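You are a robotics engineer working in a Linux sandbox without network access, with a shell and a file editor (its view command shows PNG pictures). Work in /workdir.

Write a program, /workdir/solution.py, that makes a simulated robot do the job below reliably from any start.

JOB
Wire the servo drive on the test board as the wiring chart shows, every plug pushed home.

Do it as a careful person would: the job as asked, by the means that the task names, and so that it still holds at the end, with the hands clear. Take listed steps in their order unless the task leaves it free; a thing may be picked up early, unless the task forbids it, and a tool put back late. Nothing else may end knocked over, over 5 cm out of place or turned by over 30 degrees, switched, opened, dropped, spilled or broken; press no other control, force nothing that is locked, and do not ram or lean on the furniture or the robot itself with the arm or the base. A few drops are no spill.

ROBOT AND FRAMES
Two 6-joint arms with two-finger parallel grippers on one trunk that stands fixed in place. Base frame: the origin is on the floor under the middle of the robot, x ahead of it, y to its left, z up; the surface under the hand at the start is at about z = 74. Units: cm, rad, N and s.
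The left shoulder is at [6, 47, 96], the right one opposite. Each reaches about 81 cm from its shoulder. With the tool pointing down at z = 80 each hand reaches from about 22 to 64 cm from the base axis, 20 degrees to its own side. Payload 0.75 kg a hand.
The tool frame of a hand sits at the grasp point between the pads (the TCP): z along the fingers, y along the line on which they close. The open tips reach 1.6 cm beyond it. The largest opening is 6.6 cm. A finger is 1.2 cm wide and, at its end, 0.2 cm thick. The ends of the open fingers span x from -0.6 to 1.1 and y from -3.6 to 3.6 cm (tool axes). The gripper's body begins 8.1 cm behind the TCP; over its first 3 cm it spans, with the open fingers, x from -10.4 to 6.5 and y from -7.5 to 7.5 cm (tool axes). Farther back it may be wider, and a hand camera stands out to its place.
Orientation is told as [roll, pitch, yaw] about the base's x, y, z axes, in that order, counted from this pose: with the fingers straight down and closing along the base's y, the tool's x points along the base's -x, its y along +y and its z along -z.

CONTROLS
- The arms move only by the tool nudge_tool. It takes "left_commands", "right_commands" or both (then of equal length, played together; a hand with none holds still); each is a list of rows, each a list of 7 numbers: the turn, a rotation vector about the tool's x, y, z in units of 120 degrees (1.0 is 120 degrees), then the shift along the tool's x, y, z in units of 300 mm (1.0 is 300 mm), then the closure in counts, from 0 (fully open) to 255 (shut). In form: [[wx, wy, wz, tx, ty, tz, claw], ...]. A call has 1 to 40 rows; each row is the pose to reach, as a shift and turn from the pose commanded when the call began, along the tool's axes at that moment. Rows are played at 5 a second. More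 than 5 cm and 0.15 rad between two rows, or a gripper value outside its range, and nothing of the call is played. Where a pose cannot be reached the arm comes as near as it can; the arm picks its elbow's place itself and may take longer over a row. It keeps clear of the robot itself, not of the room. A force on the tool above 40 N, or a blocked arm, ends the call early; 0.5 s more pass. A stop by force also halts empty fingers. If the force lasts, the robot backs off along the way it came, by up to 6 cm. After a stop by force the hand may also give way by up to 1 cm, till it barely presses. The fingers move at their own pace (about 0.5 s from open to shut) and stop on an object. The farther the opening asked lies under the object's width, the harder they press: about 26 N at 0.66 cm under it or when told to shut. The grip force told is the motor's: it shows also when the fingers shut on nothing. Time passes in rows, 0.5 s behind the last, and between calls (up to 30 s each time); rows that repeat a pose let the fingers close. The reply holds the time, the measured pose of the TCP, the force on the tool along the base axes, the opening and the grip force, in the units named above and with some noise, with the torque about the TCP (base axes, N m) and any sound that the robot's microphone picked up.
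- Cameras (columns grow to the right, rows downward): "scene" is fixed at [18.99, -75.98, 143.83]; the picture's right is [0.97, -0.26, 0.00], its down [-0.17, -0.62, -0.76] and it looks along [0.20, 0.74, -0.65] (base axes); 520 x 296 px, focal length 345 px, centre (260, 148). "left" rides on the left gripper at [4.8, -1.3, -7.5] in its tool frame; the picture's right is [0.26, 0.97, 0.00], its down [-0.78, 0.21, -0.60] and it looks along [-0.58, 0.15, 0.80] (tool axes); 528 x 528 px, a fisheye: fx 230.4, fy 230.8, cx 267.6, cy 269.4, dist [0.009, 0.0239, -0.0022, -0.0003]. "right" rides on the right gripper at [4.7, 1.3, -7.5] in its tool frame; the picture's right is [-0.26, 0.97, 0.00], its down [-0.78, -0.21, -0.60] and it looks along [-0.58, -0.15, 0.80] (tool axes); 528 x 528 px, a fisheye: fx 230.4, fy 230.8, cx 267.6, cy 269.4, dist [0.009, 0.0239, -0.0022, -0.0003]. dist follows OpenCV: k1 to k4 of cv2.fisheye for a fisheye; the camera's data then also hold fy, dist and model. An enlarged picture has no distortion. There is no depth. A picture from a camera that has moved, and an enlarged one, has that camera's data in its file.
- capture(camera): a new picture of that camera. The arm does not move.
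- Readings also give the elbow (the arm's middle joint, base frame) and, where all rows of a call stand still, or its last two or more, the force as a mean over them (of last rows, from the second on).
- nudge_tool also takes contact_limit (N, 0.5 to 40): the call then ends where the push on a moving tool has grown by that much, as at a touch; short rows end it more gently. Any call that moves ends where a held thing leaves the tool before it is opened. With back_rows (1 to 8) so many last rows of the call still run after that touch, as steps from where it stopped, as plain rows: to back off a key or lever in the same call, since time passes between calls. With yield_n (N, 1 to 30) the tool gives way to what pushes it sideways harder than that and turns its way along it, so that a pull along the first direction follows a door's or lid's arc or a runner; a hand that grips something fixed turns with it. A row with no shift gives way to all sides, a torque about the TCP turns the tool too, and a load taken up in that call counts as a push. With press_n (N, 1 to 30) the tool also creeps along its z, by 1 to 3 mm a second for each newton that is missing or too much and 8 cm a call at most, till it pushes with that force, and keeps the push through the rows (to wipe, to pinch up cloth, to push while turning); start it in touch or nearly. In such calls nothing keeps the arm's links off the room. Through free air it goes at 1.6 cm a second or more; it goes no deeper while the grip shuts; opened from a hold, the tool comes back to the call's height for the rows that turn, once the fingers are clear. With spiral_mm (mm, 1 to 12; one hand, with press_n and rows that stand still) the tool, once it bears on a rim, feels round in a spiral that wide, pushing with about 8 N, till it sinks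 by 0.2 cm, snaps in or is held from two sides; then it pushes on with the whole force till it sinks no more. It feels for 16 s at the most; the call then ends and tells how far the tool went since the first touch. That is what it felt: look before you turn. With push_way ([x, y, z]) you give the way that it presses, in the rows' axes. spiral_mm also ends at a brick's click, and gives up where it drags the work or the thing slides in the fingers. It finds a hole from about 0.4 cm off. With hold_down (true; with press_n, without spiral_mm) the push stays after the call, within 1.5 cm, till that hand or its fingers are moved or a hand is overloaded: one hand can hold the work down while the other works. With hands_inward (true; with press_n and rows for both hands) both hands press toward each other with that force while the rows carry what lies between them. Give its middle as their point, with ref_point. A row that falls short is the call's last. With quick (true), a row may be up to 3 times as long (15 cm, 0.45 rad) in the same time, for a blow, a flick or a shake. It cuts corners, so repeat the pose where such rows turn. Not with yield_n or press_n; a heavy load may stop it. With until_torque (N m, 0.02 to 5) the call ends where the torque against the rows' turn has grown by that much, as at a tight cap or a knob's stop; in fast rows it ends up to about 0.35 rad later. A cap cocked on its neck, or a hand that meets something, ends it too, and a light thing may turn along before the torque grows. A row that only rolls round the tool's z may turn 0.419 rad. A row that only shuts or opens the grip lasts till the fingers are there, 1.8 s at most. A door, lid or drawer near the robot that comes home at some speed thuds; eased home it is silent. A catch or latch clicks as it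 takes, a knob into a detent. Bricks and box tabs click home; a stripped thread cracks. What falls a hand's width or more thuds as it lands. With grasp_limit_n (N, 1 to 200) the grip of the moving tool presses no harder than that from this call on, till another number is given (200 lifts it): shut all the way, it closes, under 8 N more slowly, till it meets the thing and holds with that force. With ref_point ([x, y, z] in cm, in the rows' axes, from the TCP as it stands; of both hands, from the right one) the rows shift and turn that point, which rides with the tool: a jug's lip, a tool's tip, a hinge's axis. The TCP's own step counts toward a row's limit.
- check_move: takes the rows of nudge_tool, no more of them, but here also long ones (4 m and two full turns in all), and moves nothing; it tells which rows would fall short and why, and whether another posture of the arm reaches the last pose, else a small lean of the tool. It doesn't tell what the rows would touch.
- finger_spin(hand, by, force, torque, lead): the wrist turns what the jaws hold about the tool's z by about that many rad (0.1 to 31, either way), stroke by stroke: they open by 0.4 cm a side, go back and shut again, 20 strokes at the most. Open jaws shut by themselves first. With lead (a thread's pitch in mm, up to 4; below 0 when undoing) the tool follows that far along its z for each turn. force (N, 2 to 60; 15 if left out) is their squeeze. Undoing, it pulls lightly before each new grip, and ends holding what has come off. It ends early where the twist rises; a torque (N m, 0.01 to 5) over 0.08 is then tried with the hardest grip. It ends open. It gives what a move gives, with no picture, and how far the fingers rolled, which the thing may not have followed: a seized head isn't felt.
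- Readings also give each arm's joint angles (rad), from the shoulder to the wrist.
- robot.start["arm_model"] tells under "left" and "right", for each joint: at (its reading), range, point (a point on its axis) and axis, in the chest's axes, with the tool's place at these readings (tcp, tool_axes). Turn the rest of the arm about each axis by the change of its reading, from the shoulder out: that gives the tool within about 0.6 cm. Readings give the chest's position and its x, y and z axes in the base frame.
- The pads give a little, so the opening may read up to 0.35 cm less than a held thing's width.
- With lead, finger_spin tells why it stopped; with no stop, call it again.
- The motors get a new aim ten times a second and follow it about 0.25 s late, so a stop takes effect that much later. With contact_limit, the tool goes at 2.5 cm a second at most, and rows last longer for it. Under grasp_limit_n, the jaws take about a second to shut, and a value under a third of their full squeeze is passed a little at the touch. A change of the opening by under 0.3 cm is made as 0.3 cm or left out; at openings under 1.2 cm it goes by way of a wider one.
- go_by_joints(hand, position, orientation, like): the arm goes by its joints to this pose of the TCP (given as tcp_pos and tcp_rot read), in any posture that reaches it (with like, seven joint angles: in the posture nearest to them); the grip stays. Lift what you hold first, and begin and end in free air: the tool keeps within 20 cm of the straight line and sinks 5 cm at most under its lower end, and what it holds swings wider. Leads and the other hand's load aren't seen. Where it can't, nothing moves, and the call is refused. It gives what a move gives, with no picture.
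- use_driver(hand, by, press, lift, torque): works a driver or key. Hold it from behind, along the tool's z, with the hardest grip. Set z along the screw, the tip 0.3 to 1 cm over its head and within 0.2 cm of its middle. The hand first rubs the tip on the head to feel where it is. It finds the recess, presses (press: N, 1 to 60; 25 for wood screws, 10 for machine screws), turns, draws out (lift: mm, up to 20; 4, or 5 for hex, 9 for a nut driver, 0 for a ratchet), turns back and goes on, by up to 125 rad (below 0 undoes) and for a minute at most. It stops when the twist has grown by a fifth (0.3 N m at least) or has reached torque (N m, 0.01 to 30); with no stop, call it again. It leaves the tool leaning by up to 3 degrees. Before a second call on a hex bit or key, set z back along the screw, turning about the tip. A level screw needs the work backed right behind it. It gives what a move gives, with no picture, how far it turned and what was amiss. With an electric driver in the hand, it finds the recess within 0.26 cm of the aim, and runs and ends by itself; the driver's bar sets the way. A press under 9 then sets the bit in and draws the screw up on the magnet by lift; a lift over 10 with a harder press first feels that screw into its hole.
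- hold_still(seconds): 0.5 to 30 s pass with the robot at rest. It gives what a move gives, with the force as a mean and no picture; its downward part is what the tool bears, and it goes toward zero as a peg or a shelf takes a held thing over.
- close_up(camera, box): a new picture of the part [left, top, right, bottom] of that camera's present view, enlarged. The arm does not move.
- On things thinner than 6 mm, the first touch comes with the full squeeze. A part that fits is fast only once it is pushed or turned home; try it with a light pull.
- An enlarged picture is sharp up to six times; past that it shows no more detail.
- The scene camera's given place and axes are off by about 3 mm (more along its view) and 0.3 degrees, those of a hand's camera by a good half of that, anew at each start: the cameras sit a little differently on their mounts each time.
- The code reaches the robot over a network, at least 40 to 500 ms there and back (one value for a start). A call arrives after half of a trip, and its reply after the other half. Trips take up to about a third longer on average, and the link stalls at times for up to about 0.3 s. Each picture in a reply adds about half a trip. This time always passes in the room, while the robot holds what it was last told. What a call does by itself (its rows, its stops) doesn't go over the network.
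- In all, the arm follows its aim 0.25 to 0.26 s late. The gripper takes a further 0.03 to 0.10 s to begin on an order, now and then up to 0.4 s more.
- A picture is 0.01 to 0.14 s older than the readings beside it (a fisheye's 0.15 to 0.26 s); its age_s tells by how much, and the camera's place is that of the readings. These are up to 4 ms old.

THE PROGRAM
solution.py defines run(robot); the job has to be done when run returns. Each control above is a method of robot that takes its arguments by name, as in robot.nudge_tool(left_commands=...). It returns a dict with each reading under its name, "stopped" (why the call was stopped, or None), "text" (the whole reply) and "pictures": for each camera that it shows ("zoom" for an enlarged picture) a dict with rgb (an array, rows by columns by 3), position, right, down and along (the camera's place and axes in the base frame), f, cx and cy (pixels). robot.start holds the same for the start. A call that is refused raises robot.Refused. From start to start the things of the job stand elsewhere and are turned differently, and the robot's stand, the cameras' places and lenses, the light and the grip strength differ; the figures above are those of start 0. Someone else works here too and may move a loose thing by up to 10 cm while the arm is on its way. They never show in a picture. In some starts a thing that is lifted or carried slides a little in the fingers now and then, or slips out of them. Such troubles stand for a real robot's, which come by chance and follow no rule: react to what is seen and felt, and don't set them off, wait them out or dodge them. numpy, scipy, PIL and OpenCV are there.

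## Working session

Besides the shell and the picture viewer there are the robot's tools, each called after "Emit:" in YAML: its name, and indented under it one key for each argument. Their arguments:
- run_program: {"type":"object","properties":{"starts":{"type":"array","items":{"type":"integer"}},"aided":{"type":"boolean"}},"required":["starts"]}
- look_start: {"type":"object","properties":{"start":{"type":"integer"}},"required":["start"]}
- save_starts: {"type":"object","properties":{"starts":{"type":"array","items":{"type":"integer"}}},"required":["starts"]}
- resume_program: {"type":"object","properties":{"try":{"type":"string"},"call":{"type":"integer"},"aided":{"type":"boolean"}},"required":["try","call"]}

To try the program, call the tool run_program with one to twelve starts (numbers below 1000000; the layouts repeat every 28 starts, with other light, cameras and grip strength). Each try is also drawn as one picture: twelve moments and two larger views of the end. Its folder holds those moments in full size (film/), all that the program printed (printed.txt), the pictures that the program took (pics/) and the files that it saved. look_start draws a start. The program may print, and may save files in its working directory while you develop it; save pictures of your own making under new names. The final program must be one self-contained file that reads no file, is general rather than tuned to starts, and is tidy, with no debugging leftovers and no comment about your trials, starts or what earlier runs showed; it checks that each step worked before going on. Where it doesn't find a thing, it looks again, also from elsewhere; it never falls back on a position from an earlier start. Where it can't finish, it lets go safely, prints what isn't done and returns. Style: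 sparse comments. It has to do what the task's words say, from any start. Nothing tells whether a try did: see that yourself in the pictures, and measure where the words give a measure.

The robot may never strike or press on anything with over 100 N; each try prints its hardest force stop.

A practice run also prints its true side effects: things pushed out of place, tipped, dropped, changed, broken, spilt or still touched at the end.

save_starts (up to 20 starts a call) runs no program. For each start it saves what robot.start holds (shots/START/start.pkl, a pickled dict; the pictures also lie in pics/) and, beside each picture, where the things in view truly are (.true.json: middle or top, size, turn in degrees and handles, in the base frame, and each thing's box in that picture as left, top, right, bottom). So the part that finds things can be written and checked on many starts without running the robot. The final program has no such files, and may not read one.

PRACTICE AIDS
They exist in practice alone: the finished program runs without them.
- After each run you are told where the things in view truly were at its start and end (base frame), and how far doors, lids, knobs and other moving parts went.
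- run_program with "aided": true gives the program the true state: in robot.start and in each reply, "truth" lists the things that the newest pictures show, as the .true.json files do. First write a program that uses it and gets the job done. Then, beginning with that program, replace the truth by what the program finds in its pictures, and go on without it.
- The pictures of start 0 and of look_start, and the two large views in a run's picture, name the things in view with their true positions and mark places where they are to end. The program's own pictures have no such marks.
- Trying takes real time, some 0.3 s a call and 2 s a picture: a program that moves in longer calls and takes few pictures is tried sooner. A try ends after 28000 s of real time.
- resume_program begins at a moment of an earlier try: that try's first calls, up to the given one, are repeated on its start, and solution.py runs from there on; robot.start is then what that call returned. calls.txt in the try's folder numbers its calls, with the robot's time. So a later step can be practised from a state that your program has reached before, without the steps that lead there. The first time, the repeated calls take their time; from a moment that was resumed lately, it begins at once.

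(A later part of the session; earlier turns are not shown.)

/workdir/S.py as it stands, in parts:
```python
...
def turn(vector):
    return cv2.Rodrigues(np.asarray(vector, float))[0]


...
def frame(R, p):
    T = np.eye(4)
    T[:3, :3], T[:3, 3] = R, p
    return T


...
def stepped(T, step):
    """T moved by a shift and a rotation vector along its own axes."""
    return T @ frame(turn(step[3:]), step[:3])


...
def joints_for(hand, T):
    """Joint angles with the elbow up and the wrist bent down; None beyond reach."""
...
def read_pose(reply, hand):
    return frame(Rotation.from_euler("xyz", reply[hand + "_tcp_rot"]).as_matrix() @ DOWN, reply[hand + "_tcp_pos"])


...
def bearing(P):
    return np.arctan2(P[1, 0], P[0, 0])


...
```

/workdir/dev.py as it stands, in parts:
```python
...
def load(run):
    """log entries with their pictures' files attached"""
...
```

Emit:
run_program:
  starts: [0,3,8,16]
  aided: true

```text
start 0: the program ran to its end; ended at 3307 s after 2155 calls; force stops 57, the hardest at 41 N; side effects: none; picture: runs/015_start0/film.png
truly, at the start (base frame, cm): black lead middle [46.7, -7.6, 74.3]; black plug middle [45.5, 11.6, 74.7], turned 3.0 degrees; black plug middle [47.8, -26.9, 74.7], turned -177.0 degrees; yellow lead middle [39.9, -17.6, 74.3]; yellow plug middle [39.5, 1.7, 74.7], turned 1.0 degrees; yellow plug middle [40.0, -36.9, 74.7], turned -179.0 degrees; blue lead middle [35.7, -4.4, 74.4]; blue plug middle [35.0, 14.7, 74.8], turned 7.0 degrees; blue plug middle [31.0, -22.8, 74.8], turned 156.0 degrees; green lead middle [33.9, -15.6, 74.4]; green plug middle [35.5, 3.9, 74.8], turned -5.0 degrees; green plug middle [32.0, -35.1, 74.8], turned 175.0 degrees; red lead middle [30.6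, 0.2, 74.3]; red plug middle [32.4, 26.3, 74.8], turned -4.0 degrees; red plug middle [28.5, -25.9, 74.8], turned 177.0 degrees; wiring chart middle [75.0, -1.7, 87.3], turned -89.0 degrees
truly, at the end (base frame, cm): black lead middle [39.0, 11.3, 75.1]; black plug middle [47.8, 21.9, 74.7], turned 123.0 degrees; black plug middle [43.4, 15.3, 75.4], turned 17.0 degrees; yellow lead middle [41.3, 5.3, 76.0]; yellow plug middle [50.7, 14.4, 78.1], turned -87.0 degrees; yellow plug middle [50.8, -1.8, 78.3], turned -91.0 degrees; blue lead middle [40.7, -19.2, 76.4]; blue plug middle [50.8, -15.6, 78.2], turned -91.0 degrees; blue plug middle [50.8, -25.5, 78.3], turned -91.0 degrees; green lead middle [43.6, -22.0, 78.8]; green plug middle [50.8, -11.0, 78.2], turned -90.0 degrees; green plug middle [50.8, -33.5, 78.3], turned -92.0 degrees; red lead middle [40.5, -24.4, 76.2]; red plug middle [50.8, -6.5, 78.2], turned -89.0 degrees; red plug middle [50.8, -42.0, 78.2], turned -91.0 degrees
Not done: the black lead is not home in a POWER socket.
Not done: the black lead is not home in a POWER socket.

start 3: the program ran to its end; ended at 2354 s after 1927 calls; force stops 46, the hardest at 51 N; side effects: none; picture: runs/015_start3/film.png
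truly, at the start (base frame, cm): black lead middle [40.3, 9.7, 74.3]; black plug middle [38.7, 28.9, 74.7], turned 4.0 degrees; black plug middle [41.7, -9.6, 74.7], turned -175.0 degrees; yellow lead middle [32.9, -6.3, 74.3]; yellow plug middle [29.7, 12.8, 74.7], turned 9.0 degrees; yellow plug middle [36.0, -25.3, 74.7], turned -171.0 degrees; blue lead middle [39.9, -6.3, 74.4]; blue plug middle [37.7, 12.9, 74.8], turned 6.0 degrees; blue plug middle [41.8, -25.6, 74.8], turned -174.0 degrees; green lead middle [31.0, -13.6, 74.4]; green plug middle [28.7, 5.8, 74.8], turned 6.0 degrees; green plug middle [33.1, -33.1, 74.8], turned -174.0 degrees; red lead middle [26.8, 2.2, 74.3]; red plug middle [28.6, 28.2, 74.8], turned -4.0 degrees; red plug middle [24.8, -23.9, 74.8], turned 176.0 degrees; wiring chart middle [68.7, -4.0, 87.3], turned -88.0 degrees
truly, at the end (base frame, cm): black lead middle [36.4, 15.4, 76.0]; black plug middle [45.8, 24.6, 78.2], turned -92.0 degrees; black plug middle [45.7, 7.7, 78.3], turned -87.0 degrees; yellow lead middle [40.1, 6.0, 77.8]; yellow plug middle [45.7, 19.4, 78.2], turned -87.0 degrees; yellow plug middle [45.7, 3.2, 78.1], turned -90.0 degrees; blue lead middle [38.5, -10.7, 77.0]; blue plug middle [45.6, -10.6, 78.1], turned -87.0 degrees; blue plug middle [45.8, -20.5, 78.2], turned -90.0 degrees; green lead middle [36.8, -17.4, 76.4]; green plug middle [45.8, -6.0, 78.3], turned -87.0 degrees; green plug middle [45.7, -28.5, 78.2], turned -89.0 degrees; red lead middle [41.1, -16.7, 78.3]; red plug middle [45.7, -1.4, 78.2], turned -89.0 degrees; red plug middle [45.8, -37.0, 78.2], turned -88.0 degrees
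Not done: the blue lead is not home in a PEDAL socket.

start 8: the program ran to its end; ended at 5803 s after 3743 calls; force stops 142, the hardest at 69 N; side effects: none; picture: runs/015_start8/film.png
truly, at the start (base frame, cm): black lead middle [40.7, 7.0, 74.3]; black plug middle [41.8, 26.3, 74.7], turned -3.0 degrees; black plug middle [39.5, -12.3, 74.7], turned 177.0 degrees; yellow lead middle [32.9, 2.0, 74.3]; yellow plug middle [30.5, 21.2, 74.7], turned 7.0 degrees; yellow plug middle [35.3, -17.1, 74.7], turned -172.0 degrees; blue lead middle [36.3, 13.2, 74.4]; blue plug middle [37.2, 32.6, 74.8], turned -3.0 degrees; blue plug middle [35.3, -6.1, 74.8], turned 179.0 degrees; green lead middle [31.3, -7.5, 74.4]; green plug middle [30.1, 12.0, 74.8], turned 3.0 degrees; green plug middle [32.3, -27.1, 74.8], turned -177.0 degrees; red lead middle [26.4, 9.7, 74.3]; red plug middle [27.0, 35.9, 74.8], turned -2.0 degrees; red plug middle [25.6, -16.4, 74.8], turned 179.0 degrees
truly, at the end (base frame, cm): black lead middle [35.1, 12.7, 75.0]; black plug middle [35.7, 29.8, 74.7], turned -43.0 degrees; black plug middle [41.3, 4.5, 75.6], turned -68.0 degrees; yellow lead middle [38.5, 12.1, 76.4]; yellow plug middle [45.7, 24.4, 78.1], turned -87.0 degrees; yellow plug middle [45.7, 8.1, 78.1], turned -87.0 degrees; blue lead middle [39.6, -4.2, 77.4]; blue plug middle [45.8, -5.5, 78.1], turned -92.0 degrees; blue plug middle [45.8, -15.4, 78.2], turned -89.0 degrees; green lead middle [32.4, -10.5, 75.1]; green plug middle [45.3, -1.1, 78.0], turned 88.0 degrees; green plug middle [34.8, -25.4, 74.8], turned 62.0 degrees; red lead middle [34.4, -40.8, 74.0]; red plug middle [35.9, -31.5, 74.8], turned -99.0 degrees; red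 plug middle [45.8, -32.0, 78.1], turned -88.0 degrees
Not done: the black lead is not home in a POWER socket.
Not done: the black lead is not home in a POWER socket.
Not done: the red lead is not home in a LAMP socket.
Not done: the red lead is not home in a LAMP socket.
Not done: the green lead is not home in a KEYS socket.
Not done: the green lead is not home in a KEYS socket.

start 16: the program ran to its end; ended at 5820 s after 4896 calls; force stops 151, the hardest at 52 N; side effects: none; picture: runs/015_start16/film.png
truly, at the start (base frame, cm): black lead middle [40.9, 9.8, 74.3]; black plug middle [40.0, 29.1, 74.7], turned 2.0 degrees; black plug middle [41.7, -9.5, 74.7], turned -178.0 degrees; yellow lead middle [38.6, -8.1, 74.3]; yellow plug middle [39.1, 11.2, 74.7], turned -2.0 degrees; yellow plug middle [38.0, -27.4, 74.7], turned 178.0 degrees; blue lead middle [35.5, 8.7, 74.4]; blue plug middle [35.5, 28.1, 74.8], turned 0.0 degrees; blue plug middle [35.3, -10.6, 74.8], turned 180.0 degrees; green lead middle [28.2, -10.8, 74.4]; green plug middle [27.6, 8.8, 74.8], turned 1.0 degrees; green plug middle [28.5, -30.4, 74.8], turned -179.0 degrees; red lead middle [24.3, 5.7, 74.3]; red plug middle [24.7, 31.8, 74.8], turned -1.0 degrees; red plug middle [23.7, -20.5, 74.8], turned 179.0 degrees; wiring chart middle [68.9, -5.4, 87.3], turned -90.0 degrees
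truly, at the end (base frame, cm): black lead middle [42.4, 23.0, 76.2]; black plug middle [46.0, 38.7, 69.9], turned -72.0 degrees; black plug middle [45.7, 7.9, 78.2], turned -93.0 degrees; yellow lead middle [42.1, 4.9, 77.1]; yellow plug middle [36.9, 18.8, 74.9], turned -75.0 degrees; yellow plug middle [46.0, -11.9, 75.5], turned -17.0 degrees; blue lead middle [35.6, -16.0, 76.2]; blue plug middle [45.7, -10.6, 78.3], turned -91.0 degrees; blue plug middle [45.8, -20.5, 78.2], turned -90.0 degrees; green lead middle [37.3, -16.3, 75.9]; green plug middle [45.5, -6.0, 78.1], turned -91.0 degrees; green plug middle [45.8, -28.5, 78.2], turned -91.0 degrees; red lead middle [35.5, -19.1, 76.2]; red plug middle [45.8, -1.4, 78.2], turned -90.0 degrees; red plug middle [45.8, -37.0, 78.2], turned -91.0 degrees; wiring chart middle [68.9, -5.4, 87.3], turned -90.0 degrees
Stopped: stopped in row 4 (right hand): the force on the tool passed its limit at 47 N (the readings are from after the stop); the commanded pose is now the measured one
Not done: the black lead is not home in a POWER socket.
Not done: the yellow lead is not home in a SENSOR socket.
Not done: the yellow lead is not home in a SENSOR socket.
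```

```bash
cd /workdir && grep -v '^  ' runs/015_start3/o.txt | cut -c1-260 | head -90
```

```text
seat [-0.03 -0.05  0.37]
seat [ 0.06 -0.07  0.06]
chart 0.68 1.06 {'POWER': 'black', 'SENSOR': 'yellow', 'LAMP': 'red', 'KEYS': 'green', 'PEDAL': 'blue'}
[47.3  -0.98 78.17  0.01] 
 [-0.   -0.    0.   -0.01  0.01 -0.01  0.   -0.    0.4   0.   -0.   -0.  ] 
 [ 0.02 -0.    0.01 -0.01 -0.04  0.03  0.09 -0.04  0.08 -0.    0.   -0.  ]
== call 27 t=50 cpu=10 home 0
PLAN yellow 4.6 right [0.47, 0, 0, -0.55, 1.3, 0.0] direct
close [ 0.12  0.06  0.09  0.    0.01 -0.  ] 0.76 1.04
along [(-0.55, 0.0), (-0.1, 0.01), (-1.0, 0.01), (0.35, 0.03)]
down [-0.07  0.08  0.06 -0.    0.    0.  ] dz -0.02 [1.02 1.99 3.8 ] None
grip 1.48 None
in hand [ 0.28 -0.03 -0.22 -0.   -0.03 -0.  ] 0.77 6 1.48
run [-0.49 -0.11 -0.29]
run [-0.49  0.09 -0.23]
run [-0.61 -0.06 -0.02]
push in[ 0.03 -0.02 -0.01] 3:[ 0.27 -0.22 -0.03]-16/24 .. 25:[ 0.3  -0.14 -0.23]-33/33 27:[ 0.32 -0.17 -0.19]-19/28 29:[ 0.3  -0.1   0.27]-11/21['stops so far: 1', 'stopped in row 2 (right hand): the arm was blocked; the commanded pose is now the measured one'
in hand [-0.04  0.07  0.05 -0.   -0.09  0.  ] 0.8 7 1.48
run [-0.24  0.26  0.95]
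run [-0.14  0.16  0.36]
run [-0.13  0.04  0.19]
run [-0.12  0.09  0.09]
push in[0.33 0.16 0.07] 3:[0.46 0.09 0.04]-18/26['stops so far: 1'] .. 21:[ 1.14  0.13 -0.16]-25/25['stops so far: 1'] 23:[ 1.13  0.16 -0.17]-29/29['stops so far: 1'] 25:[ 1.3   0.12 -0.17]-12/26['heard: snap', 'stops so far: 1']
== call 99 t=138 cpu=13 home 1
PLAN black 25.87 left [0.3, 0, 0, -0.55, 1.3, 0.0] direct
close [ 0.05  0.06 -0.12  0.    0.    0.01] 0.53 0.85
along [(-0.55, 0.0), (-0.1, 0.01), (-1.0, 0.01), (0.35, 0.03)]
down [ 0.13  0.11 -0.02 -0.01  0.    0.  ] dz -0.02 [-3.59  0.53 18.4 ] None
grip 2.07 None
in hand [ 0.02  0.05 -0.01 -0.   -0.05 -0.  ] 0.39 4 2.07
run [-0.45 -0.2  -0.7 ]
run [-0.13 -0.32  0.81]
run [-0.56  0.01 -0.84]
run [-0.21 -0.1   0.86]
push in[ 0.08  0.04 -0.83] 3:[ 0.09  0.05 -0.89]-13/14['stops so far: 1'] .. 5:[ 0.11  0.07 -0.78]-12/13['stops so far: 1'] 7:[ 0.13  0.17 -0.76]-12/12['stops so far: 1'] 9:[ 0.13  0.32 -0.7 ]-9/12['stops so far: 1']
in hand [ 0.14  0.04 -0.11  0.01 -0.    0.01] 0.56 0 2.07
run [-0.21 -0.46  0.33]
run [-0.25 -0.16  0.12]
run [-0.14 -0.18  0.22]
run [-0.5   0.34 -1.03]
push in[ 0.27  0.03 -0.24] 3:[ 0.32  0.09 -0.21]-3/7['stops so far: 1'] .. 25:[0.81 0.18 0.18]-30/31['stops so far: 1'] 27:[1.03 0.18 0.29]-32/33['stops so far: 1'] 29:[1.15 0.14 0.34]-1/1['stops so far: 2, the hardest at 40 N', 'stopped in row 2 (left hand): 
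run [-0.09 -0.22  1.02]
run [-0.04 -0.12  0.41]
run [-0.04  0.05  0.07]
push in[0.61 0.05 0.03] 3:[0.75 0.03 0.06]-16/18['stops so far: 2, the hardest at 40 N'] .. 17:[1.17 0.09 0.04]-32/33['stops so far: 2, the hardest at 40 N'] 19:[1.82 0.11 0.41]-28/29['stops so far: 2, the hardest at 40 N'] 21:[2.54 0.09 0.81]-2/9['stops so fa
run [ 0.1  -0.26  0.99]
run [ 0.12 -0.09  0.37]
run [ 0.2  -0.08  0.  ]
push in[0.79 0.   0.07] 3:[1.66 0.1  0.28]-8/9['stops so far: 3, the hardest at 40 N'] .. 17:[ 2.35  0.09 -0.07]-38/39['stops so far: 3, the hardest at 40 N'] 19:[ 2.35  0.1  -0.07]-35/35['stops so far: 3, the hardest at 40 N'] 21:[ 2.31  0.06 -0.08]1/2['stops
run [ 0.11 -0.15  0.85]
run [ 0.12 -0.14  0.42]
run [ 0.12 -0.02  0.17]
run [ 0.14 -0.    0.12]
push in[ 0.67  0.01 -0.08] 3:[1.44 0.11 0.15]-9/10['stops so far: 4, the hardest at 40 N'] .. 29:[ 2.33  0.2  -0.16]-34/37['stops so far: 4, the hardest at 40 N'] 31:[ 2.31  0.22 -0.13]-32/37['stops so far: 4, the hardest at 40 N'] 33:[ 2.28  0.19 -0.14]1/2['s
run [ 0.02 -0.27  1.03]
run [ 0.03 -0.07  0.39]
run [0.12 0.02 0.18]
run [ 0.09 -0.03  0.1 ]
push in[0.72 0.11 0.03] 3:[1.61 0.21 0.23]-8/10['stops so far: 5, the hardest at 40 N'] .. 29:[ 2.32  0.26 -0.13]-27/32['stops so far: 5, the hardest at 40 N'] 31:[ 2.32  0.26 -0.13]-33/38['stops so far: 5, the hardest at 40 N'] 33:[ 2.32  0.27 -0.13]-30/37['s
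TROUBLE the plug does not go in
== call 259 t=322 cpu=16 home 1
PLAN blue -19.12 right [0.3, 0, 0, -0.55, 1.3, 0.0] direct
close [ 0.09  0.03 -0.08 -0.   -0.01 -0.  ] 0.68 0.92
along [(-0.55, 0.0), (-0.1, 0.01), (-1.0, 0.01), (0.35, 0.03)]
down [ 0.01 -0.5   0.04  0.01 -0.   -0.  ] dz -0.04 [-0.79  1.01 14.3 ] None
grip 1.48 None
in hand [-0.01  0.01  0.04  0.   -0.05 -0.  ] 0.7 3 1.48
run [-0.67 -0.16 -0.72]
run [-0.69 -0.04 -0.31]
run [-0.66  0.01 -0.1 ]
run [-0.72 -0.02 -0.17]
push in[0.03 0.01 0.12] 3:[0.05 0.02 0.14]-3/7['stops so far: 5, the hardest at 40 N'] .. 5:[0.06 0.02 0.14]-11/12['stops so far: 5, the hardest at 40 N'] 7:[0.06 0.02 0.14]-10/11['stops so far: 5, the hardest at 40 N'] 9:[0.07 0.01 0.15]-12/13['stops so far: 
in hand [-0.03 -0.01  0.04 -0.    0.01  0.01] 0.61 4 1.48
run [-0.68 -0.21 -0.83]
run [-0.59  0.05 -0.4 ]
run [-0.61 -0.02 -0.05]
push in[-0.02  0.02  0.08] 3:[0.08 0.01 0.12]-3/8['stops so far: 5, the hardest at 40 N'] .. 5:[0.08 0.02 0.12]-9/11['stops so far: 5, the hardest at 40 N'] 7:[0.08 0.04 0.19]-9/11['stops so far: 5, the hardest at 40 N'] 9:[0.09 0.05 0.19]-13/13['stops so far:
run [-0.78 -0.15 -0.83]
run [-0.69  0.09 -0.27]
run [-0.66 -0.07 -0.14]
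run [-0.73 -0.09 -0.06]
push in[-0.05  0.11  0.02] 3:[0.07 0.   0.05]-3/8['stops so far: 5, the hardest at 40 N'] .. 5:[ 0.08 -0.01  0.04]-6/8['stops so far: 5, the hardest at 40 N'] 7:[ 0.09 -0.03  0.03]-8/11['stops so far: 5, the hardest at 40 N'] 9:[ 0.09 -0.02  0.05]-17/18['stops
run [-0.76 -0.04 -0.73]
run [-0.68 -0.09 -0.41]
run [-0.86  0.12 -0.13]
run [-0.71 -0.03 -0.12]
push in[0.04 0.1  0.44] 3:[0.06 0.11 0.45]-7/9['stops so far: 5, the hardest at 40 N'] .. 11:[0.58 0.07 0.55]-16/17['stops so far: 5, the hardest at 40 N'] 13:[0.72 0.06 0.5 ]-29/31['stops so far: 5, the hardest at 40 N'] 15:[1.24 0.05 0.25]-25/27['heard: snap
== call 348 t=432 cpu=19 home 2
PLAN green -27.09 right [0.38, 0, 0, -0.55, 1.3, 0.0] direct
close [ 0.09 -0.03 -0.05 -0.    0.   -0.01] 0.77 0.91
```

View /workdir/runs/015_start3/film.png

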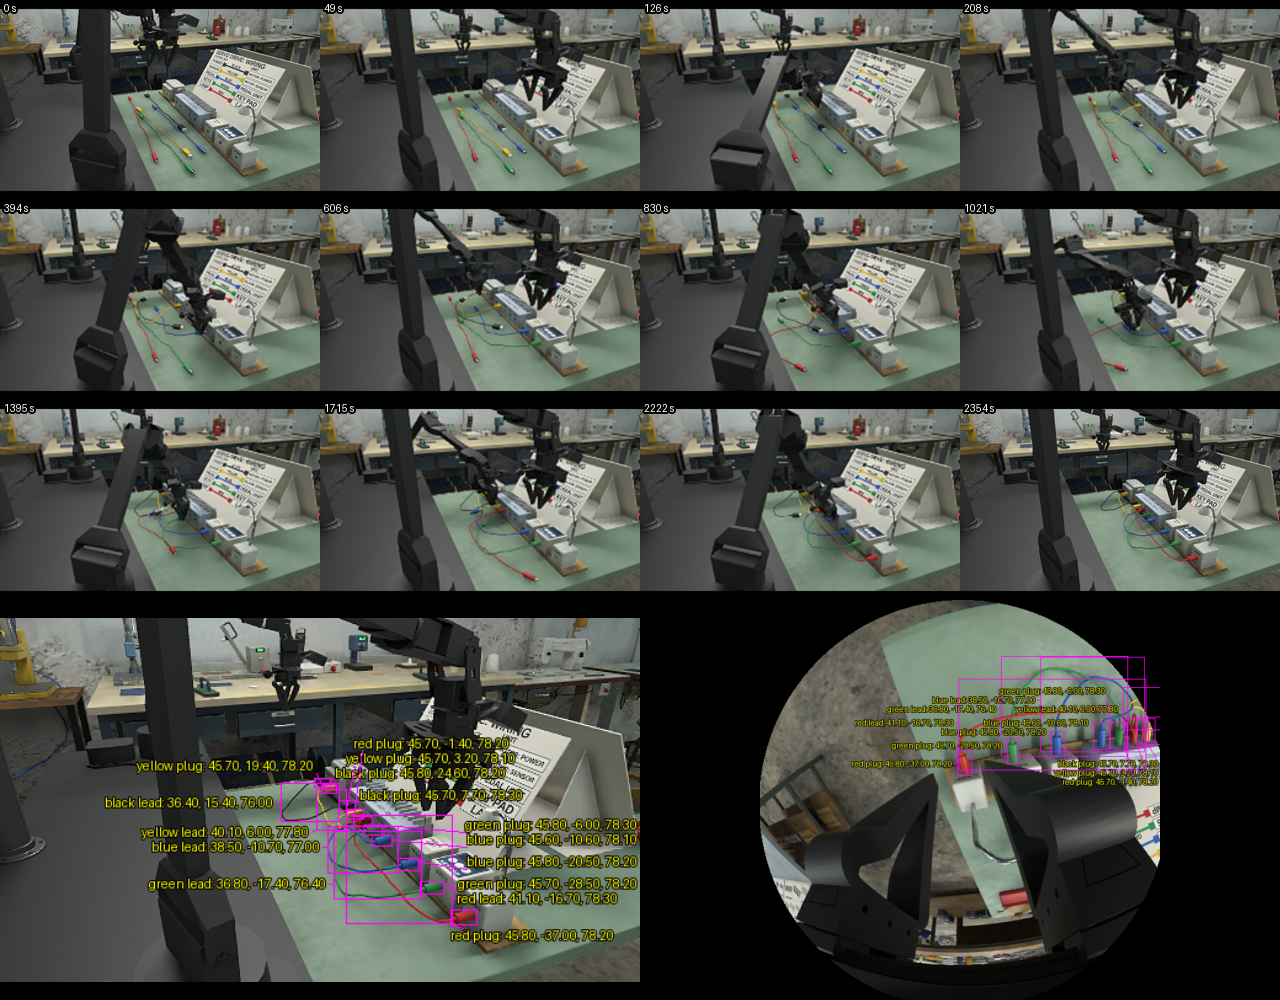

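```bash
cd /workdir && cat > lag1.py <<'E'
import pickle,numpy as np,S,sys
from scipy.spatial.transform import Rotation
np.set_printoptions(precision=1,suppress=True,linewidth=220)
def rows_of(run):
    """per nudge: hand, list of commanded q per row, measured q, entry"""
    log=pickle.load(open(run+'/log.pkl','rb'));aim={h:S.read_pose(log[0][2],h) for h in S.SIDE};out=[]
    for i,(n,kw,e) in enumerate(log):
        if n=='go_by_joints':
            h=kw['hand'];aim[h]=S.frame(Rotation.from_euler('xyz',kw['orientation']).as_matrix()@S.DOWN,kw['position'])
            out.append(dict(h=h,qs=np.array([S.joints_for(h,aim[h])]),q=S.joints_for(h,S.read_pose(e,h)),e=e,kw=kw,i=i,jump=True))
        if n=='nudge_tool':
            for h in S.SIDE:
                if h+'_commands' in kw:
                    Ts=[S.stepped(aim[h],np.r_[np.array(r[3:6])*30,np.array(r[:3])*2*np.pi/3]) for r in kw[h+'_commands']]
                    aim[h]=S.read_pose(e,h) if e['stopped'] else Ts[-1]
                    qs=[S.joints_for(h,T) for T in Ts]
                    if all(q is not None for q in qs): out.append(dict(h=h,qs=np.array(qs),q=S.joints_for(h,S.read_pose(e,h)),e=e,kw=kw,i=i,jump=False))
    return out
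if __name__=='__main__':
    R={s:rows_of(f'runs/015_start{s}') for s in (0,3,8,16)};pickle.dump(R,open('rows15.pkl','wb'))
    import matplotlib
E
python3 lag1.py 2>&1 | tail -1; python3 - <<'E'
import pickle,numpy as np,S
np.set_printoptions(precision=1,suppress=True,linewidth=220)
R=pickle.load(open('rows15.pkl','rb'))
last={}
for r in R[3][:75]:
    h=r['h'];prev=last.get(h,r['qs'][0]);last[h]=r['qs'][-1]
    qs=np.vstack([prev,r['qs']]);d=np.diff(qs,axis=0);k=[np.flatnonzero(np.abs(d[:,j])>1e-4) for j in range(6)]
    lastd=np.array([d[k[j][-1],j] if len(k[j]) else 0 for j in range(6)])
    print(r['i'],h[0],len(r['qs']),'err',1000*(r['q']-qs[-1]),'tot',1000*(qs[-1]-qs[0]),'last',1000*lastd,r['e'][h+'_ft_force'],'STOP' if r['e']['stopped'] else '')
E
```

```text
ModuleNotFoundError: No module named 'matplotlib'
1 l 1 err [ 1.3 23.9 -2.6  3.5  4.3 -0.1] tot [0. 0. 0. 0. 0. 0.] last [0 0 0 0 0 0] [6.0, -5.0, 1.4] 
2 r 1 err [ 1.9 21.4 -1.6  6.3  5.3  1.7] tot [0. 0. 0. 0. 0. 0.] last [0 0 0 0 0 0] [6.9, 5.5, 2.0] 
3 l 13 err [-0.5 -3.3 13.7 13.5 -1.5 -6.2] tot [ 752.8  737.  -473.2 -876.8   28.2 1265.3] last [ 31.2  81.6 -79.6 -54.5  39.2  49.8] [-1.3, 10.3, 1.0] 
5 l 8 err [ 0.8  2.7 11.2  7.3  0.4 -2.5] tot [ -62.3  189.9 -140.6   80.3 -106.3  -24.6] last [-13.8  49.8 -39.9  18.9 -22.4  -8.9] [-3.9, 10.7, 2.2] 
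7 l 7 err [ 4.1 40.6  0.4 -1.4  5.8  5.7] tot [-209.5 -104.8   91.6  432.7 -164.8 -446.5] last [ -70.9  -17.3   15.6  160.4  -28.1 -174.1] [4.9, -10.6, -3.5] 
9 l 11 err [ 3.3 41.  -1.7 -0.2 -4.1  2.3] tot [-14.9 -82.7  57.7  93.1 356.7 651.8] last [ -2.4 -11.4   7.6  25.3  45.7  87.9] [4.9, -9.9, -2.6] 
11 l 21 err [-0.6 34.5  1.5  7.3 -2.4 -6.5] tot [ -277.4  -226.7   360.4   606.7  -758.8 -2328.3] last [ -20.4  -11.5   16.4  135.7    1.3 -233.8] [6.7, -6.7, -2.8] 
13 l 12 err [ 2.3 -2.6 15.7 -3.2 -2.1 -0.4] tot [-425.3  -89.  -366.4 -135.6  912.   591.6] last [-47.4  34.3 -65.8  16.5 112.4  59. ] [-8.6, 2.6, -2.5] 
15 r 13 err [ -2.1  -3.2  21.1   3.9 -10.5   1.9] tot [ 752.8  737.  -473.2 -876.8   28.2 1265.3] last [ 31.1  81.7 -79.7 -54.6  39.2  49.5] [-1.4, -9.8, 0.1] 
17 r 6 err [ 5.   0.5 23.4 -5.  -0.6 11.7] tot [ -82.5  186.5 -131.4   68.3  -75.7  -63.7] last [-36.9  97.6 -76.2  35.1 -25.9 -37.7] [-4.4, -8.5, 2.8] 
19 r 7 err [ 2.4 40.7 -1.7  1.9  9.5  0.3] tot [-213.9  -97.7   75.   451.2 -156.2 -472.9] last [ -73.2  -13.9    5.4  172.   -21.4 -187.9] [4.0, 9.4, -3.7] 
21 r 11 err [ 3.2 37.4 -1.   4.3 -7.1 -7.7] tot [-15.2 -81.2  55.1  83.8 360.1 656.4] last [ -2.1 -11.3   7.5  23.9  46.2  88.7] [4.9, 8.1, -5.3] 
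23 r 20 err [  8.3  35.4  -0.9 -19.    0.9  25.2] tot [ -284.4  -219.6   348.2   651.8  -732.7 -2372.9] last [ -21.9  -11.4   16.6  140.9   11.5 -244.9] [6.2, 8.0, -3.0] 
25 r 12 err [ 2.7  1.6  8.6 -4.5  1.2 -3.6] tot [-418.7  -70.  -383.5 -172.7  900.5  628.9] last [-47.2   8.9 -68.4  14.8 111.8  59.9] [-9.0, -3.3, -2.9] 
27 l 1 err [ 2.  -2.4 15.5 -3.2 -2.  -0.7] tot [0. 0. 0. 0. 0. 0.] last [0 0 0 0 0 0] [-8.3, 2.9, -3.1] 
29 l 13 err [-4.6  1.9 17.  -1.4 -6.5 -3.7] tot [ 470.   446.7 -633.3    1.8  187.9  462.2] last [  37.4   69.9 -110.2    0.4   40.6   36.9] [-9.9, 10.0, -3.2] 
31 l 13 err [ 7.4 37.  -2.6  1.  -0.7 11.3] tot [-468.6 -468.4  641.1    0.5 -191.6 -467.1] last [-66.1 -30.   37.6   0.6  -6.7 -66.1] [10.1, -4.4, 0.8] 
33 r 13 err [-2.9  4.6 15.  -1.6 -7.3 -2.4] tot [ 472.4  425.1 -610.9   -0.4  185.1  466. ] last [  38.4   67.4 -106.7    0.2   39.3   38.5] [-8.1, -10.4, -3.6] 
35 r 13 err [ 7.  28.   2.1 -2.1  5.8  3. ] tot [-471.8 -455.9  627.4    0.3 -191.7 -470.1] last [-66.  -28.3  35.7   0.4  -6.5 -65.9] [10.3, 4.3, 1.0] 
37 r 19 err [-4.2  3.7 -3.1  3.9 -1.2 -5.3] tot [ 500.8  538.4  -35.  -404.8 -141.7 2123. ] last [ 28.6  45.9   8.8  -8.3 -50.5  22.6] [1.6, 0.2, 4.1] 
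40 r 5 err [-0.8  1.8 -1.1  4.4 -0.9 -4.7] tot [  -9.4  116.2    1.1  -23.4 -107.9   51.2] last [ -7.1  30.3  -2.3  -6.2 -25.6  13. ] [1.0, 2.0, 3.8] 
41 r 2 err [ 0.1  1.9 -0.5  4.1  0.8 -1.7] tot [0. 0. 0. 0. 0. 0.] last [0 0 0 0 0 0] [-0.1, 0.7, 5.2] 
42 r 5 err [ -2.6  44.3  13.7  -5.9 -11.1   7.1] tot [  50.6 -145.4  -97.4   55.9  194.5  -51.4] last [ 21.9 -52.2  -8.    8.1  56.  -23.5] [0.2, -0.7, -6.2] 
43 r 16 err [-3.   3.3 17.2  4.5  0.7  2. ] tot [  205.4   466.4  -808.8   -93.9  -144.  -1211.3] last [ 11.5  24.9  33.2 -14.7 -44.8  24.5] [-5.2, -9.4, 2.0] 
44 r 3 err [-3.2 10.3  9.7  8.4  7.3 -2.4] tot [ -0.   45.8  -2.6 -14.  -52.9  30.1] last [  0.   45.8  -2.6 -14.  -52.9  30.1] [-7.1, -14.4, 3.2] 
48 r 1 err [ 4.6  6.9 15.4 -3.4 -5.6  5.5] tot [-19.7  11.  -42.4  53.6  36.7 -53.1] last [-19.7  11.  -42.4  53.6  36.7 -53.1] [-9.6, -16.6, 1.4] 
49 r 4 err [ 2.5  1.8 23.9 -0.6 -9.9  4.8] tot [-23.9  45.2 -90.6  13.4  32.1 -44.3] last [ -8.4  14.8 -33.1   5.1  12.6 -16.2] [-11.5, -18.0, 2.0] 
50 r 1 err [-1.  54.9 -1.1  1.5  5.6  1.9] tot [ 30.5 -93.9 100.1 -18.2 -33.2  45.9] last [ 30.5 -93.9 100.1 -18.2 -33.2  45.9] [11.4, 18.9, -4.1] 
51 r 4 err [ 4.4 13.3  5.  -0.9  0.1  3.1] tot [ -29.9   94.6 -107.6   19.4   39.5  -48.3] last [ -8.6  15.3 -33.3   5.5  11.4 -16.4] [-10.9, -17.9, 2.1] 
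52 r 1 err [-1.  59.6 -6.   5.9  6.3 -0.2] tot [ 29.5 -99.1 111.9 -19.3 -39.5  47.8] last [ 29.5 -99.1 111.9 -19.3 -39.5  47.8] [10.6, 18.8, -4.3] 
53 r 5 err [ 4.2  3.8 20.4  1.3 -4.9  2.2] tot [ -29.9   94.3 -106.9   19.3   39.2  -48.2] last [ -6.4  10.3 -23.7   3.    8.3 -11.8] [-9.8, -17.6, 1.5] 
54 r 4 err [ 4.2  6.3 15.3  1.  -2.7  0.7] tot [ -8.8  19.6 -39.3   5.3  14.7 -17.3] last [ -3.3   6.6 -16.1   0.7   5.8  -5.9] [-11.5, -17.7, 2.0] 
55 r 2 err [15.2  6.7 18.2  7.3 -0.   3.5] tot [-16.2   2.3  -8.5  -4.1   1.5  -3. ] last [-16.2   2.3  -8.5  -4.1   1.5  -3. ] [-15.9, -17.6, 2.1] 
56 r 2 err [24.7  8.5 17.4 12.2  1.1  5.2] tot [-9.8 -1.1 -1.1 -3.3 -0.4 -0.2] last [-9.8 -1.1 -1.1 -3.3 -0.4 -0.2] [-6.3, 1.7, 2.6] 
57 r 2 err [34.2  9.4 19.4 16.1 -0.3  7. ] tot [-9.8 -1.1 -1.1 -3.3 -0.3 -0.3] last [-9.8 -1.1 -1.1 -3.3 -0.3 -0.3] [-9.3, 2.3, 3.6] 
58 r 2 err [43.6 12.4 16.8 21.7  2.5  5.3] tot [-9.8 -1.2 -1.2 -3.3 -0.2 -0.3] last [-9.8 -1.2 -1.2 -3.3 -0.2 -0.3] [-16.8, -4.7, 3.6] 
59 r 2 err [53.1 13.2 19.2 25.2  1.2  3.7] tot [-9.8 -1.4 -1.2 -3.3 -0.  -0.4] last [-9.8 -1.4 -1.2 -3.3  0.  -0.4] [-21.0, -7.0, 2.1] 
60 r 2 err [60.5 18.1  9.8 39.5  9.3  0.6] tot [-9.8 -1.4 -1.2 -3.3 -0.  -0.4] last [-9.8 -1.4 -1.2 -3.3  0.  -0.4] [-28.8, -16.0, -0.4] 
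61 r 2 err [70.1 21.8  6.1 44.2 12.4  2.2] tot [-9.8 -1.4 -1.2 -3.3 -0.  -0.4] last [-9.8 -1.4 -1.2 -3.3  0.  -0.4] [-32.0, -17.0, 1.4] 
62 r 2 err [79.9 21.9  9.9 47.6 10.4  1.2] tot [-9.8 -1.4 -1.3 -3.3 -0.  -0.4] last [-9.8 -1.4 -1.3 -3.3  0.  -0.4] [-22.2, 5.1, 1.6] 
63 r 2 err [89.6 25.7 13.  48.9  4.7  3.7] tot [-9.8 -1.4 -1.3 -3.3 -0.  -0.4] last [-9.8 -1.4 -1.3 -3.3  0.  -0.4] [-19.3, 11.3, 2.3] 
64 r 2 err [100.   27.3  18.7  50.3   0.5   0.8] tot [-10.   -2.7  -2.8  -3.    2.4  -1.8] last [-10.   -2.7  -2.8  -3.    2.4  -1.8] [-15.4, 19.3, 1.0] 
65 r 2 err [109.6  31.9  18.2  53.7  -0.8   1.6] tot [-9.6 -3.5 -1.4 -3.3  2.  -1.2] last [-9.6 -3.5 -1.4 -3.3  2.  -1.2] [-17.7, 19.5, 0.0] 
66 r 2 err [119.9  35.7  18.7  56.   -0.2   0.9] tot [-9.9 -2.9 -2.9 -3.2  2.6 -1.9] last [-9.9 -2.9 -2.9 -3.2  2.6 -1.9] [-32.7, -3.4, -3.5] 
67 r 2 err [129.4  38.4  20.1  58.9  -0.4   0.1] tot [-9.7 -3.3 -1.5 -3.4  1.9 -1.2] last [-9.7 -3.3 -1.5 -3.4  1.9 -1.2] [-19.4, 19.4, -2.6] 
68 r 2 err [139.3  35.7  16.1  66.9   7.5  -2.3] tot [-9.9 -2.2 -2.8 -3.3  1.9 -1.6] last [-9.9 -2.2 -2.8 -3.3  1.9 -1.6] [-10.4, -17.7, 0.8] STOP
69 r 2 err [ 2.7  6.3 -7.4  9.1  5.4 -4.3] tot [142.2  30.   25.4  46.2 -14.7  13.6] last [142.2  30.   25.4  46.2 -14.7  13.6] [0.4, 2.8, 2.3] 
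70 r 3 err [-3.9 36.3 -0.7  3.7 -2.7 -4.3] tot [ 25.1 -90.1  97.8 -17.4 -37.2  41.1] last [  6.5 -13.2  31.7  -7.4 -11.6  14.2] [12.3, 20.2, -4.5] 
71 r 3 err [ -3.2  27.2  17.5  -4.  -12.7  -0.5] tot [ 22.6 -39.1  79.7 -12.3 -27.5  40.8] last [ 22.6 -39.1  79.7 -12.3 -27.5  40.8] [-0.2, -0.7, -5.3] 
75 r 1 err [  5.3 -15.8  24.2 -13.6 -16.8  11.9] tot [ -40.4   98.5 -138.8  114.5   96.  -101.9] last [ -40.4   98.5 -138.8  114.5   96.  -101.9] [-11.1, -16.6, 0.9] 
76 r 4 err [  4.9 -22.3  37.6 -11.  -24.7   7. ] tot [ -23.2   57.9 -116.    11.    48.1  -42.6] last [ -8.4  27.8 -47.    7.4  23.  -17.9] [-8.8, -13.4, 1.5] 
77 r 1 err [-2.4 39.3 -5.2 -3.3  2.8 -3.3] tot [  27.8 -107.   150.9  -19.4  -73.8   51.9] last [  27.8 -107.   150.9  -19.4  -73.8   51.9] [13.3, 20.6, -3.7] 
78 r 4 err [  3.9 -18.7  31.9 -10.9 -26.2   9.2] tot [ -29.2  105.  -127.5   17.2   53.   -46.3] last [ -7.9  24.6 -39.8   6.2  17.5 -14. ] [-12.3, -19.6, 0.8] 
79 r 1 err [ -1.8  33.5  10.4  -7.1 -10.4   5.4] tot [  28.4 -106.6  138.1  -18.3  -61.8   48.6] last [  28.4 -106.6  138.1  -18.3  -61.8   48.6] [12.1, 19.7, -3.6] 
80 r 4 err [  3.  -21.3  34.8  -9.5 -27.    6.1] tot [ -29.3  103.7 -125.1   17.2   51.9  -46.1] last [ -8.1  26.3 -44.8   7.4  21.8 -16.8] [-12.3, -17.6, 0.9] 
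81 r 1 err [-5.1 36.9  2.2 -5.7 -7.6 -1.5] tot [  29.  -103.   127.8  -17.7  -55.1   47.1] last [  29.  -103.   127.8  -17.7  -55.1   47.1] [11.6, 20.4, -3.6] 
82 r 4 err [  3.  -18.   27.4  -7.6 -23.5   1.3] tot [ -29.3  103.4 -124.5   17.3   51.6  -46.1] last [ -7.   24.8 -41.3   6.9  20.5 -14.4] [-9.0, -14.3, 1.1] 
83 r 5 err [  6.2 -13.8  17.6  -6.2 -15.5   7.1] tot [ -9.   21.7 -41.8   4.   16.4 -15.7] last [ -2.3  11.2 -15.    2.4   9.7  -3.9] [-13.7, -19.2, 3.9] 
84 r 2 err [ 18.3 -15.2  23.4   5.3 -15.4   2.2] tot [-16.5   4.3 -12.7  -3.8   3.6  -3. ] last [-16.5   4.3 -12.7  -3.8   3.6  -3. ] [-17.5, -18.4, 2.8] 
85 r 2 err [ 27.2 -10.6  15.1  11.   -6.6   0.4] tot [-11.6   5.4 -12.4  -2.2   3.6  -3.1] last [-11.6   5.4 -12.4  -2.2   3.6  -3.1] [-20.5, -18.5, 3.0] 
86 r 2 err [ 37.9 -14.7  25.1  15.9  -9.6  -2.3] tot [-12.    6.6 -15.1  -2.    4.9  -3.9] last [-12.    6.6 -15.1  -2.    4.9  -3.9] [-22.4, -18.4, 3.2] 
87 r 2 err [ 46.4 -10.6  19.6  23.2  -5.9  -2.4] tot [-10.4   1.2  -4.7  -2.9   0.6  -0.7] last [-10.4   1.2  -4.7  -2.9   0.6  -0.7] [-26.1, -17.9, 2.6] 
88 r 2 err [55.8 -7.7 15.5 31.5 -0.3 -7.4] tot [-10.8   2.3  -7.8  -2.6   2.4  -1.7] last [-10.8   2.3  -7.8  -2.6   2.4  -1.7] [-30.6, -20.5, 3.5] 
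89 r 2 err [65.6 -2.1  7.2 35.8  7.7 -9.4] tot [-9.9 -0.7 -1.9 -3.1 -0.1  0.1] last [-9.9 -0.7 -1.9 -3.1 -0.1  0. ] [-24.2, -6.0, 2.6] 
90 r 2 err [72.  -1.8 16.4 35.8 -8.5 -7.2] tot [-9.8 -1.2 -1.1 -3.2 -0.4  0.3] last [-9.8 -1.2 -1.1 -3.2 -0.4  0.3] [-13.9, 8.5, 2.0] 
91 r 2 err [83.8 -3.  23.8 40.7 -7.5 -5.7] tot [-13.8  12.1 -30.5  -0.8  13.7  -8.8] last [-13.8  12.1 -30.5  -0.8  13.7  -8.8] [-20.1, 0.8, -0.2] 
92 r 2 err [94.6  2.  19.2 45.  -2.7 -4.6] tot [-11.1   2.6 -11.5  -2.4   5.4  -3.1] last [-11.1   2.6 -11.5  -2.4   5.4  -3.1] [-16.3, 12.4, -0.3] 
93 r 2 err [104.8   5.5  18.6  48.2  -2.7  -4.3] tot [-10.1  -1.1  -3.9  -3.    2.   -0.9] last [-10.1  -1.1  -3.9  -3.    2.   -0.9] [-24.7, 1.1, -1.1] 
94 r 2 err [115.2  13.5   9.2  51.7   3.5  -5.9] tot [-10.   -1.8  -2.8  -3.1   1.7  -0.6] last [-10.   -1.8  -2.8  -3.1   1.7  -0.6] [-29.3, -2.2, -1.0] 
95 r 2 err [124.8  12.5  21.   45.3  -9.1  -3.2] tot [-9.7 -3.  -0.8 -3.3  0.9 -0. ] last [-9.7 -3.  -0.8 -3.3  0.9  0. ] [-12.5, 23.3, -1.6] 
96 r 3 err [-0.3  5.5  9.5  9.9 -5.6  0.5] tot [123.3  48.8 -78.9  45.5  61.7 -21.2] last [ 61.4  42.  -74.5  24.4  47.  -15.6] [-15.6, -19.7, -2.1] 
97 r 2 err [-0.9  5.5  8.3 11.9 -3.9 -1.7] tot [0. 0. 0. 0. 0. 0.] last [0 0 0 0 0 0] [3.8, 5.8, -0.4] 
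98 r 5 err [-2.7 41.5 -9.7  1.7 -8.9 -3.3] tot [  30.8 -213.7  109.5    5.4   71.5   10.3] last [  8.1 -34.8  13.6  -0.2  22.8   1.7] [13.4, 19.9, -1.5] 
99 r 18 err [ -3.2  19.3   3.2   7.1 -22.   -6.3] tot [ -610.5 -1022.9  1365.6   292.2  -133.4  -644.9] last [-62.7 -37.2  23.7   9.5  36.4 -66.4] [9.0, 4.4, -1.3] 
100 r 1 err [ 6.4 -2.2 17.6 -0.1 -7.1  4.7] tot [-71.   47.9 -93.1  -2.   70.5 -72. ] last [-71.   47.9 -93.1  -2.   70.5 -72. ] [-8.5, -3.3, -3.1] 
```

```bash
cd /workdir && cat > ih.py <<'E'
import pickle,numpy as np,S,sys
np.set_printoptions(precision=2,suppress=True,linewidth=220)
COL=dict(POWER='black',SENSOR='yellow',PEDAL='blue',KEYS='green',LAMP='red')
def items(run):
    log=pickle.load(open(run+'/log.pkl','rb'));x=[kw['point']['x'] for n,kw,e in log if n=='note' and 'point' in kw][-1];B=S.frame(S.turn(S.EZ*x[3]),x[:3]);tr=None
    for i,(n,kw,e) in enumerate(log):
        if n=='capture': tr=e.get('truth')
        if n=='note' and 'board' in kw and tr:
            P=B@kw['board'];c=[t for t in tr if t['name']==COL[kw['word']]+' plug']
            if c: yield i,kw,P,min(c,key=lambda t:np.linalg.norm(t['centre']-P[:3,3])),B
if __name__=='__main__':
  for run in sys.argv[1:]:
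    print(run)
    for k,(i,kw,P,t,B) in enumerate(items(run)):
        if k<22: print(i,kw['word'],kw['txt'],'est-true',P[:3,3]-t['centre'],'pitch',round(np.degrees(P[2,0]),1),'yaw',round(np.degrees(S.bearing(P)),1),'true',t['yaw']+90,t['tilt'],t['size'],t['foot_top_z'])
E
python3 ih.py runs/015_start3 runs/015_start0
```

```text
runs/015_start3
47 SENSOR 0.77 est-true [ 0.17  0.29 -0.16] pitch 1.6 yaw 0.1 true -1.0 90 [1.6, 1.4, 5.0] [77.0, 78.4]
74 SENSOR 0.80 est-true [ 0.12  0.33 -0.12] pitch 5.8 yaw 1.1 true 1.0 94 [1.6, 1.4, 5.0] [78.4, 80.2]
123 POWER 0.39 est-true [-0.11  0.36 -0.19] pitch 2.0 yaw 0.5 true 1.0 89 [2.2, 1.5, 5.0] [77.1, 78.7]
142 POWER 0.56 est-true [-0.01  0.35 -0.29] pitch -1.1 yaw 1.4 true 1.0 86 [2.2, 1.5, 5.0] [76.3, 78.2]
289 PEDAL 0.70 est-true [ 0.16  0.35 -0.07] pitch 1.4 yaw 0.6 true -1.0 89 [1.6, 1.6, 5.1] [76.5, 78.5]
308 PEDAL 0.61 est-true [ 0.22  0.29 -0.05] pitch -2.0 yaw 1.2 true -1.0 86 [1.6, 1.6, 5.1] [76.3, 78.5]
380 KEYS 0.78 est-true [ 0.19  0.36 -0.08] pitch -0.6 yaw -0.3 true -2.0 89 [1.6, 1.6, 5.1] [76.6, 78.9]
399 KEYS 0.88 est-true [ 0.19  0.36 -0.07] pitch -1.2 yaw 1.1 true -1.0 89 [1.6, 1.6, 5.1] [76.1, 78.5]
488 SENSOR 0.12 est-true [ 0.06  0.26 -0.63] pitch 0.7 yaw 1.2 true 2.0 88 [1.6, 1.4, 5.0] [77.9, 79.6]
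513 SENSOR 0.59 est-true [ 0.07  0.39 -0.29] pitch 2.3 yaw -1.9 true -1.0 87 [1.6, 1.4, 5.0] [78.3, 80.0]
562 SENSOR 0.67 est-true [-0.11  0.43 -0.13] pitch 1.6 yaw 0.8 true 0.0 90 [1.6, 1.4, 5.0] [77.4, 78.8]
585 SENSOR 0.64 est-true [-0.04  0.37 -0.19] pitch -6.4 yaw -0.5 true -1.0 82 [1.6, 1.4, 5.0] [77.3, 79.4]
626 LAMP 0.70 est-true [-0.05  0.31  0.03] pitch 0.6 yaw 0.8 true 0.0 90 [1.6, 1.6, 5.1] [77.1, 78.8]
690 PEDAL 0.27 est-true [-0.06  0.26  0.01] pitch -1.5 yaw -2.3 true 44.0 172 [1.6, 1.6, 5.1] [75.4, 80.7]
715 PEDAL 0.33 est-true [0.07 0.31 0.03] pitch 4.5 yaw -1.2 true 47.0 178 [1.6, 1.6, 5.1] [76.3, 81.5]
832 POWER 0.47 est-true [-0.17  0.35 -0.11] pitch 2.6 yaw 0.5 true 0.0 90 [2.2, 1.5, 5.0] [76.9, 78.5]
874 POWER 0.53 est-true [-0.06  0.34 -0.11] pitch -0.0 yaw 0.1 true 0.0 88 [2.2, 1.5, 5.0] [76.6, 78.3]
903 POWER 0.60 est-true [ 0.16  0.47 -0.23] pitch -6.3 yaw 0.1 true 0.0 81 [2.2, 1.5, 5.0] [77.8, 80.1]
1051 KEYS 0.82 est-true [ 0.12  0.3  -0.05] pitch 1.4 yaw 0.3 true -2.0 91 [1.6, 1.6, 5.1] [76.0, 78.2]
1070 KEYS 0.84 est-true [ 0.07  0.36 -0.01] pitch -1.3 yaw 0.4 true 2.0 89 [1.6, 1.6, 5.1] [75.8, 78.1]
1187 KEYS 0.82 est-true [0.07 0.33 0.01] pitch -0.3 yaw 1.3 true 3.0 89 [1.6, 1.6, 5.1] [75.9, 78.1]
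1206 KEYS 0.82 est-true [-0.02  0.33  0.04] pitch 0.1 yaw 0.6 true 1.0 89 [1.6, 1.6, 5.1] [75.9, 78.0]
runs/015_start0
47 POWER 0.55 est-true [ 0.08 -0.46 -0.07] pitch -1.3 yaw -0.5 true 0.0 86 [2.2, 1.5, 5.0] [77.0, 78.8]
72 POWER 0.62 est-true [ 0.16 -0.54 -0.15] pitch -1.7 yaw -1.1 true 1.0 85 [2.2, 1.5, 5.0] [78.7, 80.7]
193 POWER 0.70 est-true [ 0.15 -0.43 -0.07] pitch 2.4 yaw -0.1 true 181.0 90 [2.2, 1.5, 5.0] [76.4, 77.9]
219 POWER 0.57 est-true [ 0.1  -0.46 -0.08] pitch 9.1 yaw -1.8 true 179.0 97 [2.2, 1.5, 5.0] [78.3, 80.4]
267 SENSOR 0.79 est-true [-0.26 -0.46  0.03] pitch -0.1 yaw -1.1 true -1.0 88 [1.6, 1.4, 5.0] [76.0, 77.6]
288 SENSOR 0.79 est-true [-0.23 -0.45 -0.05] pitch 2.5 yaw -0.3 true 0.0 90 [1.6, 1.4, 5.0] [79.3, 80.7]
410 KEYS 0.80 est-true [-0.76 -0.48  0.17] pitch 1.9 yaw -0.4 true 0.0 90 [1.6, 1.6, 5.1] [77.3, 79.1]
445 KEYS 0.80 est-true [-0.52 -0.5   0.08] pitch 1.6 yaw -0.1 true 1.0 90 [1.6, 1.6, 5.1] [77.0, 79.1]
487 PEDAL 0.78 est-true [-0.57 -0.47  0.14] pitch 0.2 yaw -0.4 true 0.0 90 [1.6, 1.6, 5.1] [77.5, 79.1]
524 PEDAL 0.77 est-true [-0.67 -0.46  0.11] pitch 3.0 yaw -1.6 true -2.0 90 [1.6, 1.6, 5.1] [77.1, 79.3]
537 PEDAL 0.69 est-true [-0.64 -0.46  0.1 ] pitch -0.3 yaw 0.0 true -5.0 87 [1.6, 1.6, 5.1] [76.8, 79.3]
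655 SENSOR 0.70 est-true [ 0.01 -0.47  0.09] pitch -0.8 yaw -1.0 true 0.0 88 [1.6, 1.4, 5.0] [75.0, 76.6]
674 SENSOR 0.71 est-true [-0.02 -0.4   0.01] pitch -2.7 yaw -0.6 true 0.0 85 [1.6, 1.4, 5.0] [75.0, 76.8]
795 LAMP 0.69 est-true [-0.82 -0.53  0.19] pitch 0.3 yaw -1.5 true -2.0 88 [1.6, 1.6, 5.1] [76.3, 78.4]
819 LAMP 0.60 est-true [-0.81 -0.46  0.24] pitch -7.2 yaw -0.0 true -1.0 81 [1.6, 1.6, 5.1] [77.2, 79.9]
861 LAMP 0.84 est-true [-0.42 -0.48  0.09] pitch 3.2 yaw 1.4 true 2.0 90 [1.6, 1.6, 5.1] [76.9, 78.9]
885 LAMP 0.80 est-true [-0.4  -0.48  0.13] pitch 1.8 yaw -1.6 true -1.0 88 [1.6, 1.6, 5.1] [78.6, 80.7]
1003 LAMP 0.62 est-true [-0.4  -0.42  0.14] pitch 3.5 yaw -0.8 true -1.0 92 [1.6, 1.6, 5.1] [76.8, 79.2]
1048 PEDAL 0.58 est-true [-0.65 -0.51  0.16] pitch 2.3 yaw -1.3 true -1.0 90 [1.6, 1.6, 5.1] [77.1, 79.4]
1105 SENSOR 0.74 est-true [-0.01 -0.48  0.06] pitch 0.7 yaw -1.5 true 179.0 89 [1.6, 1.4, 5.0] [77.3, 78.8]
1154 SENSOR 0.47 est-true [-0.02 -0.45 -0.08] pitch 5.1 yaw -1.7 true -82.0 87 [1.6, 1.4, 5.0] [77.3, 79.2]
1183 SENSOR 0.50 est-true [ 0.14 -0.44 -0.21] pitch -1.6 yaw -1.6 true -81.0 79 [1.6, 1.4, 5.0] [78.7, 81.2]
```

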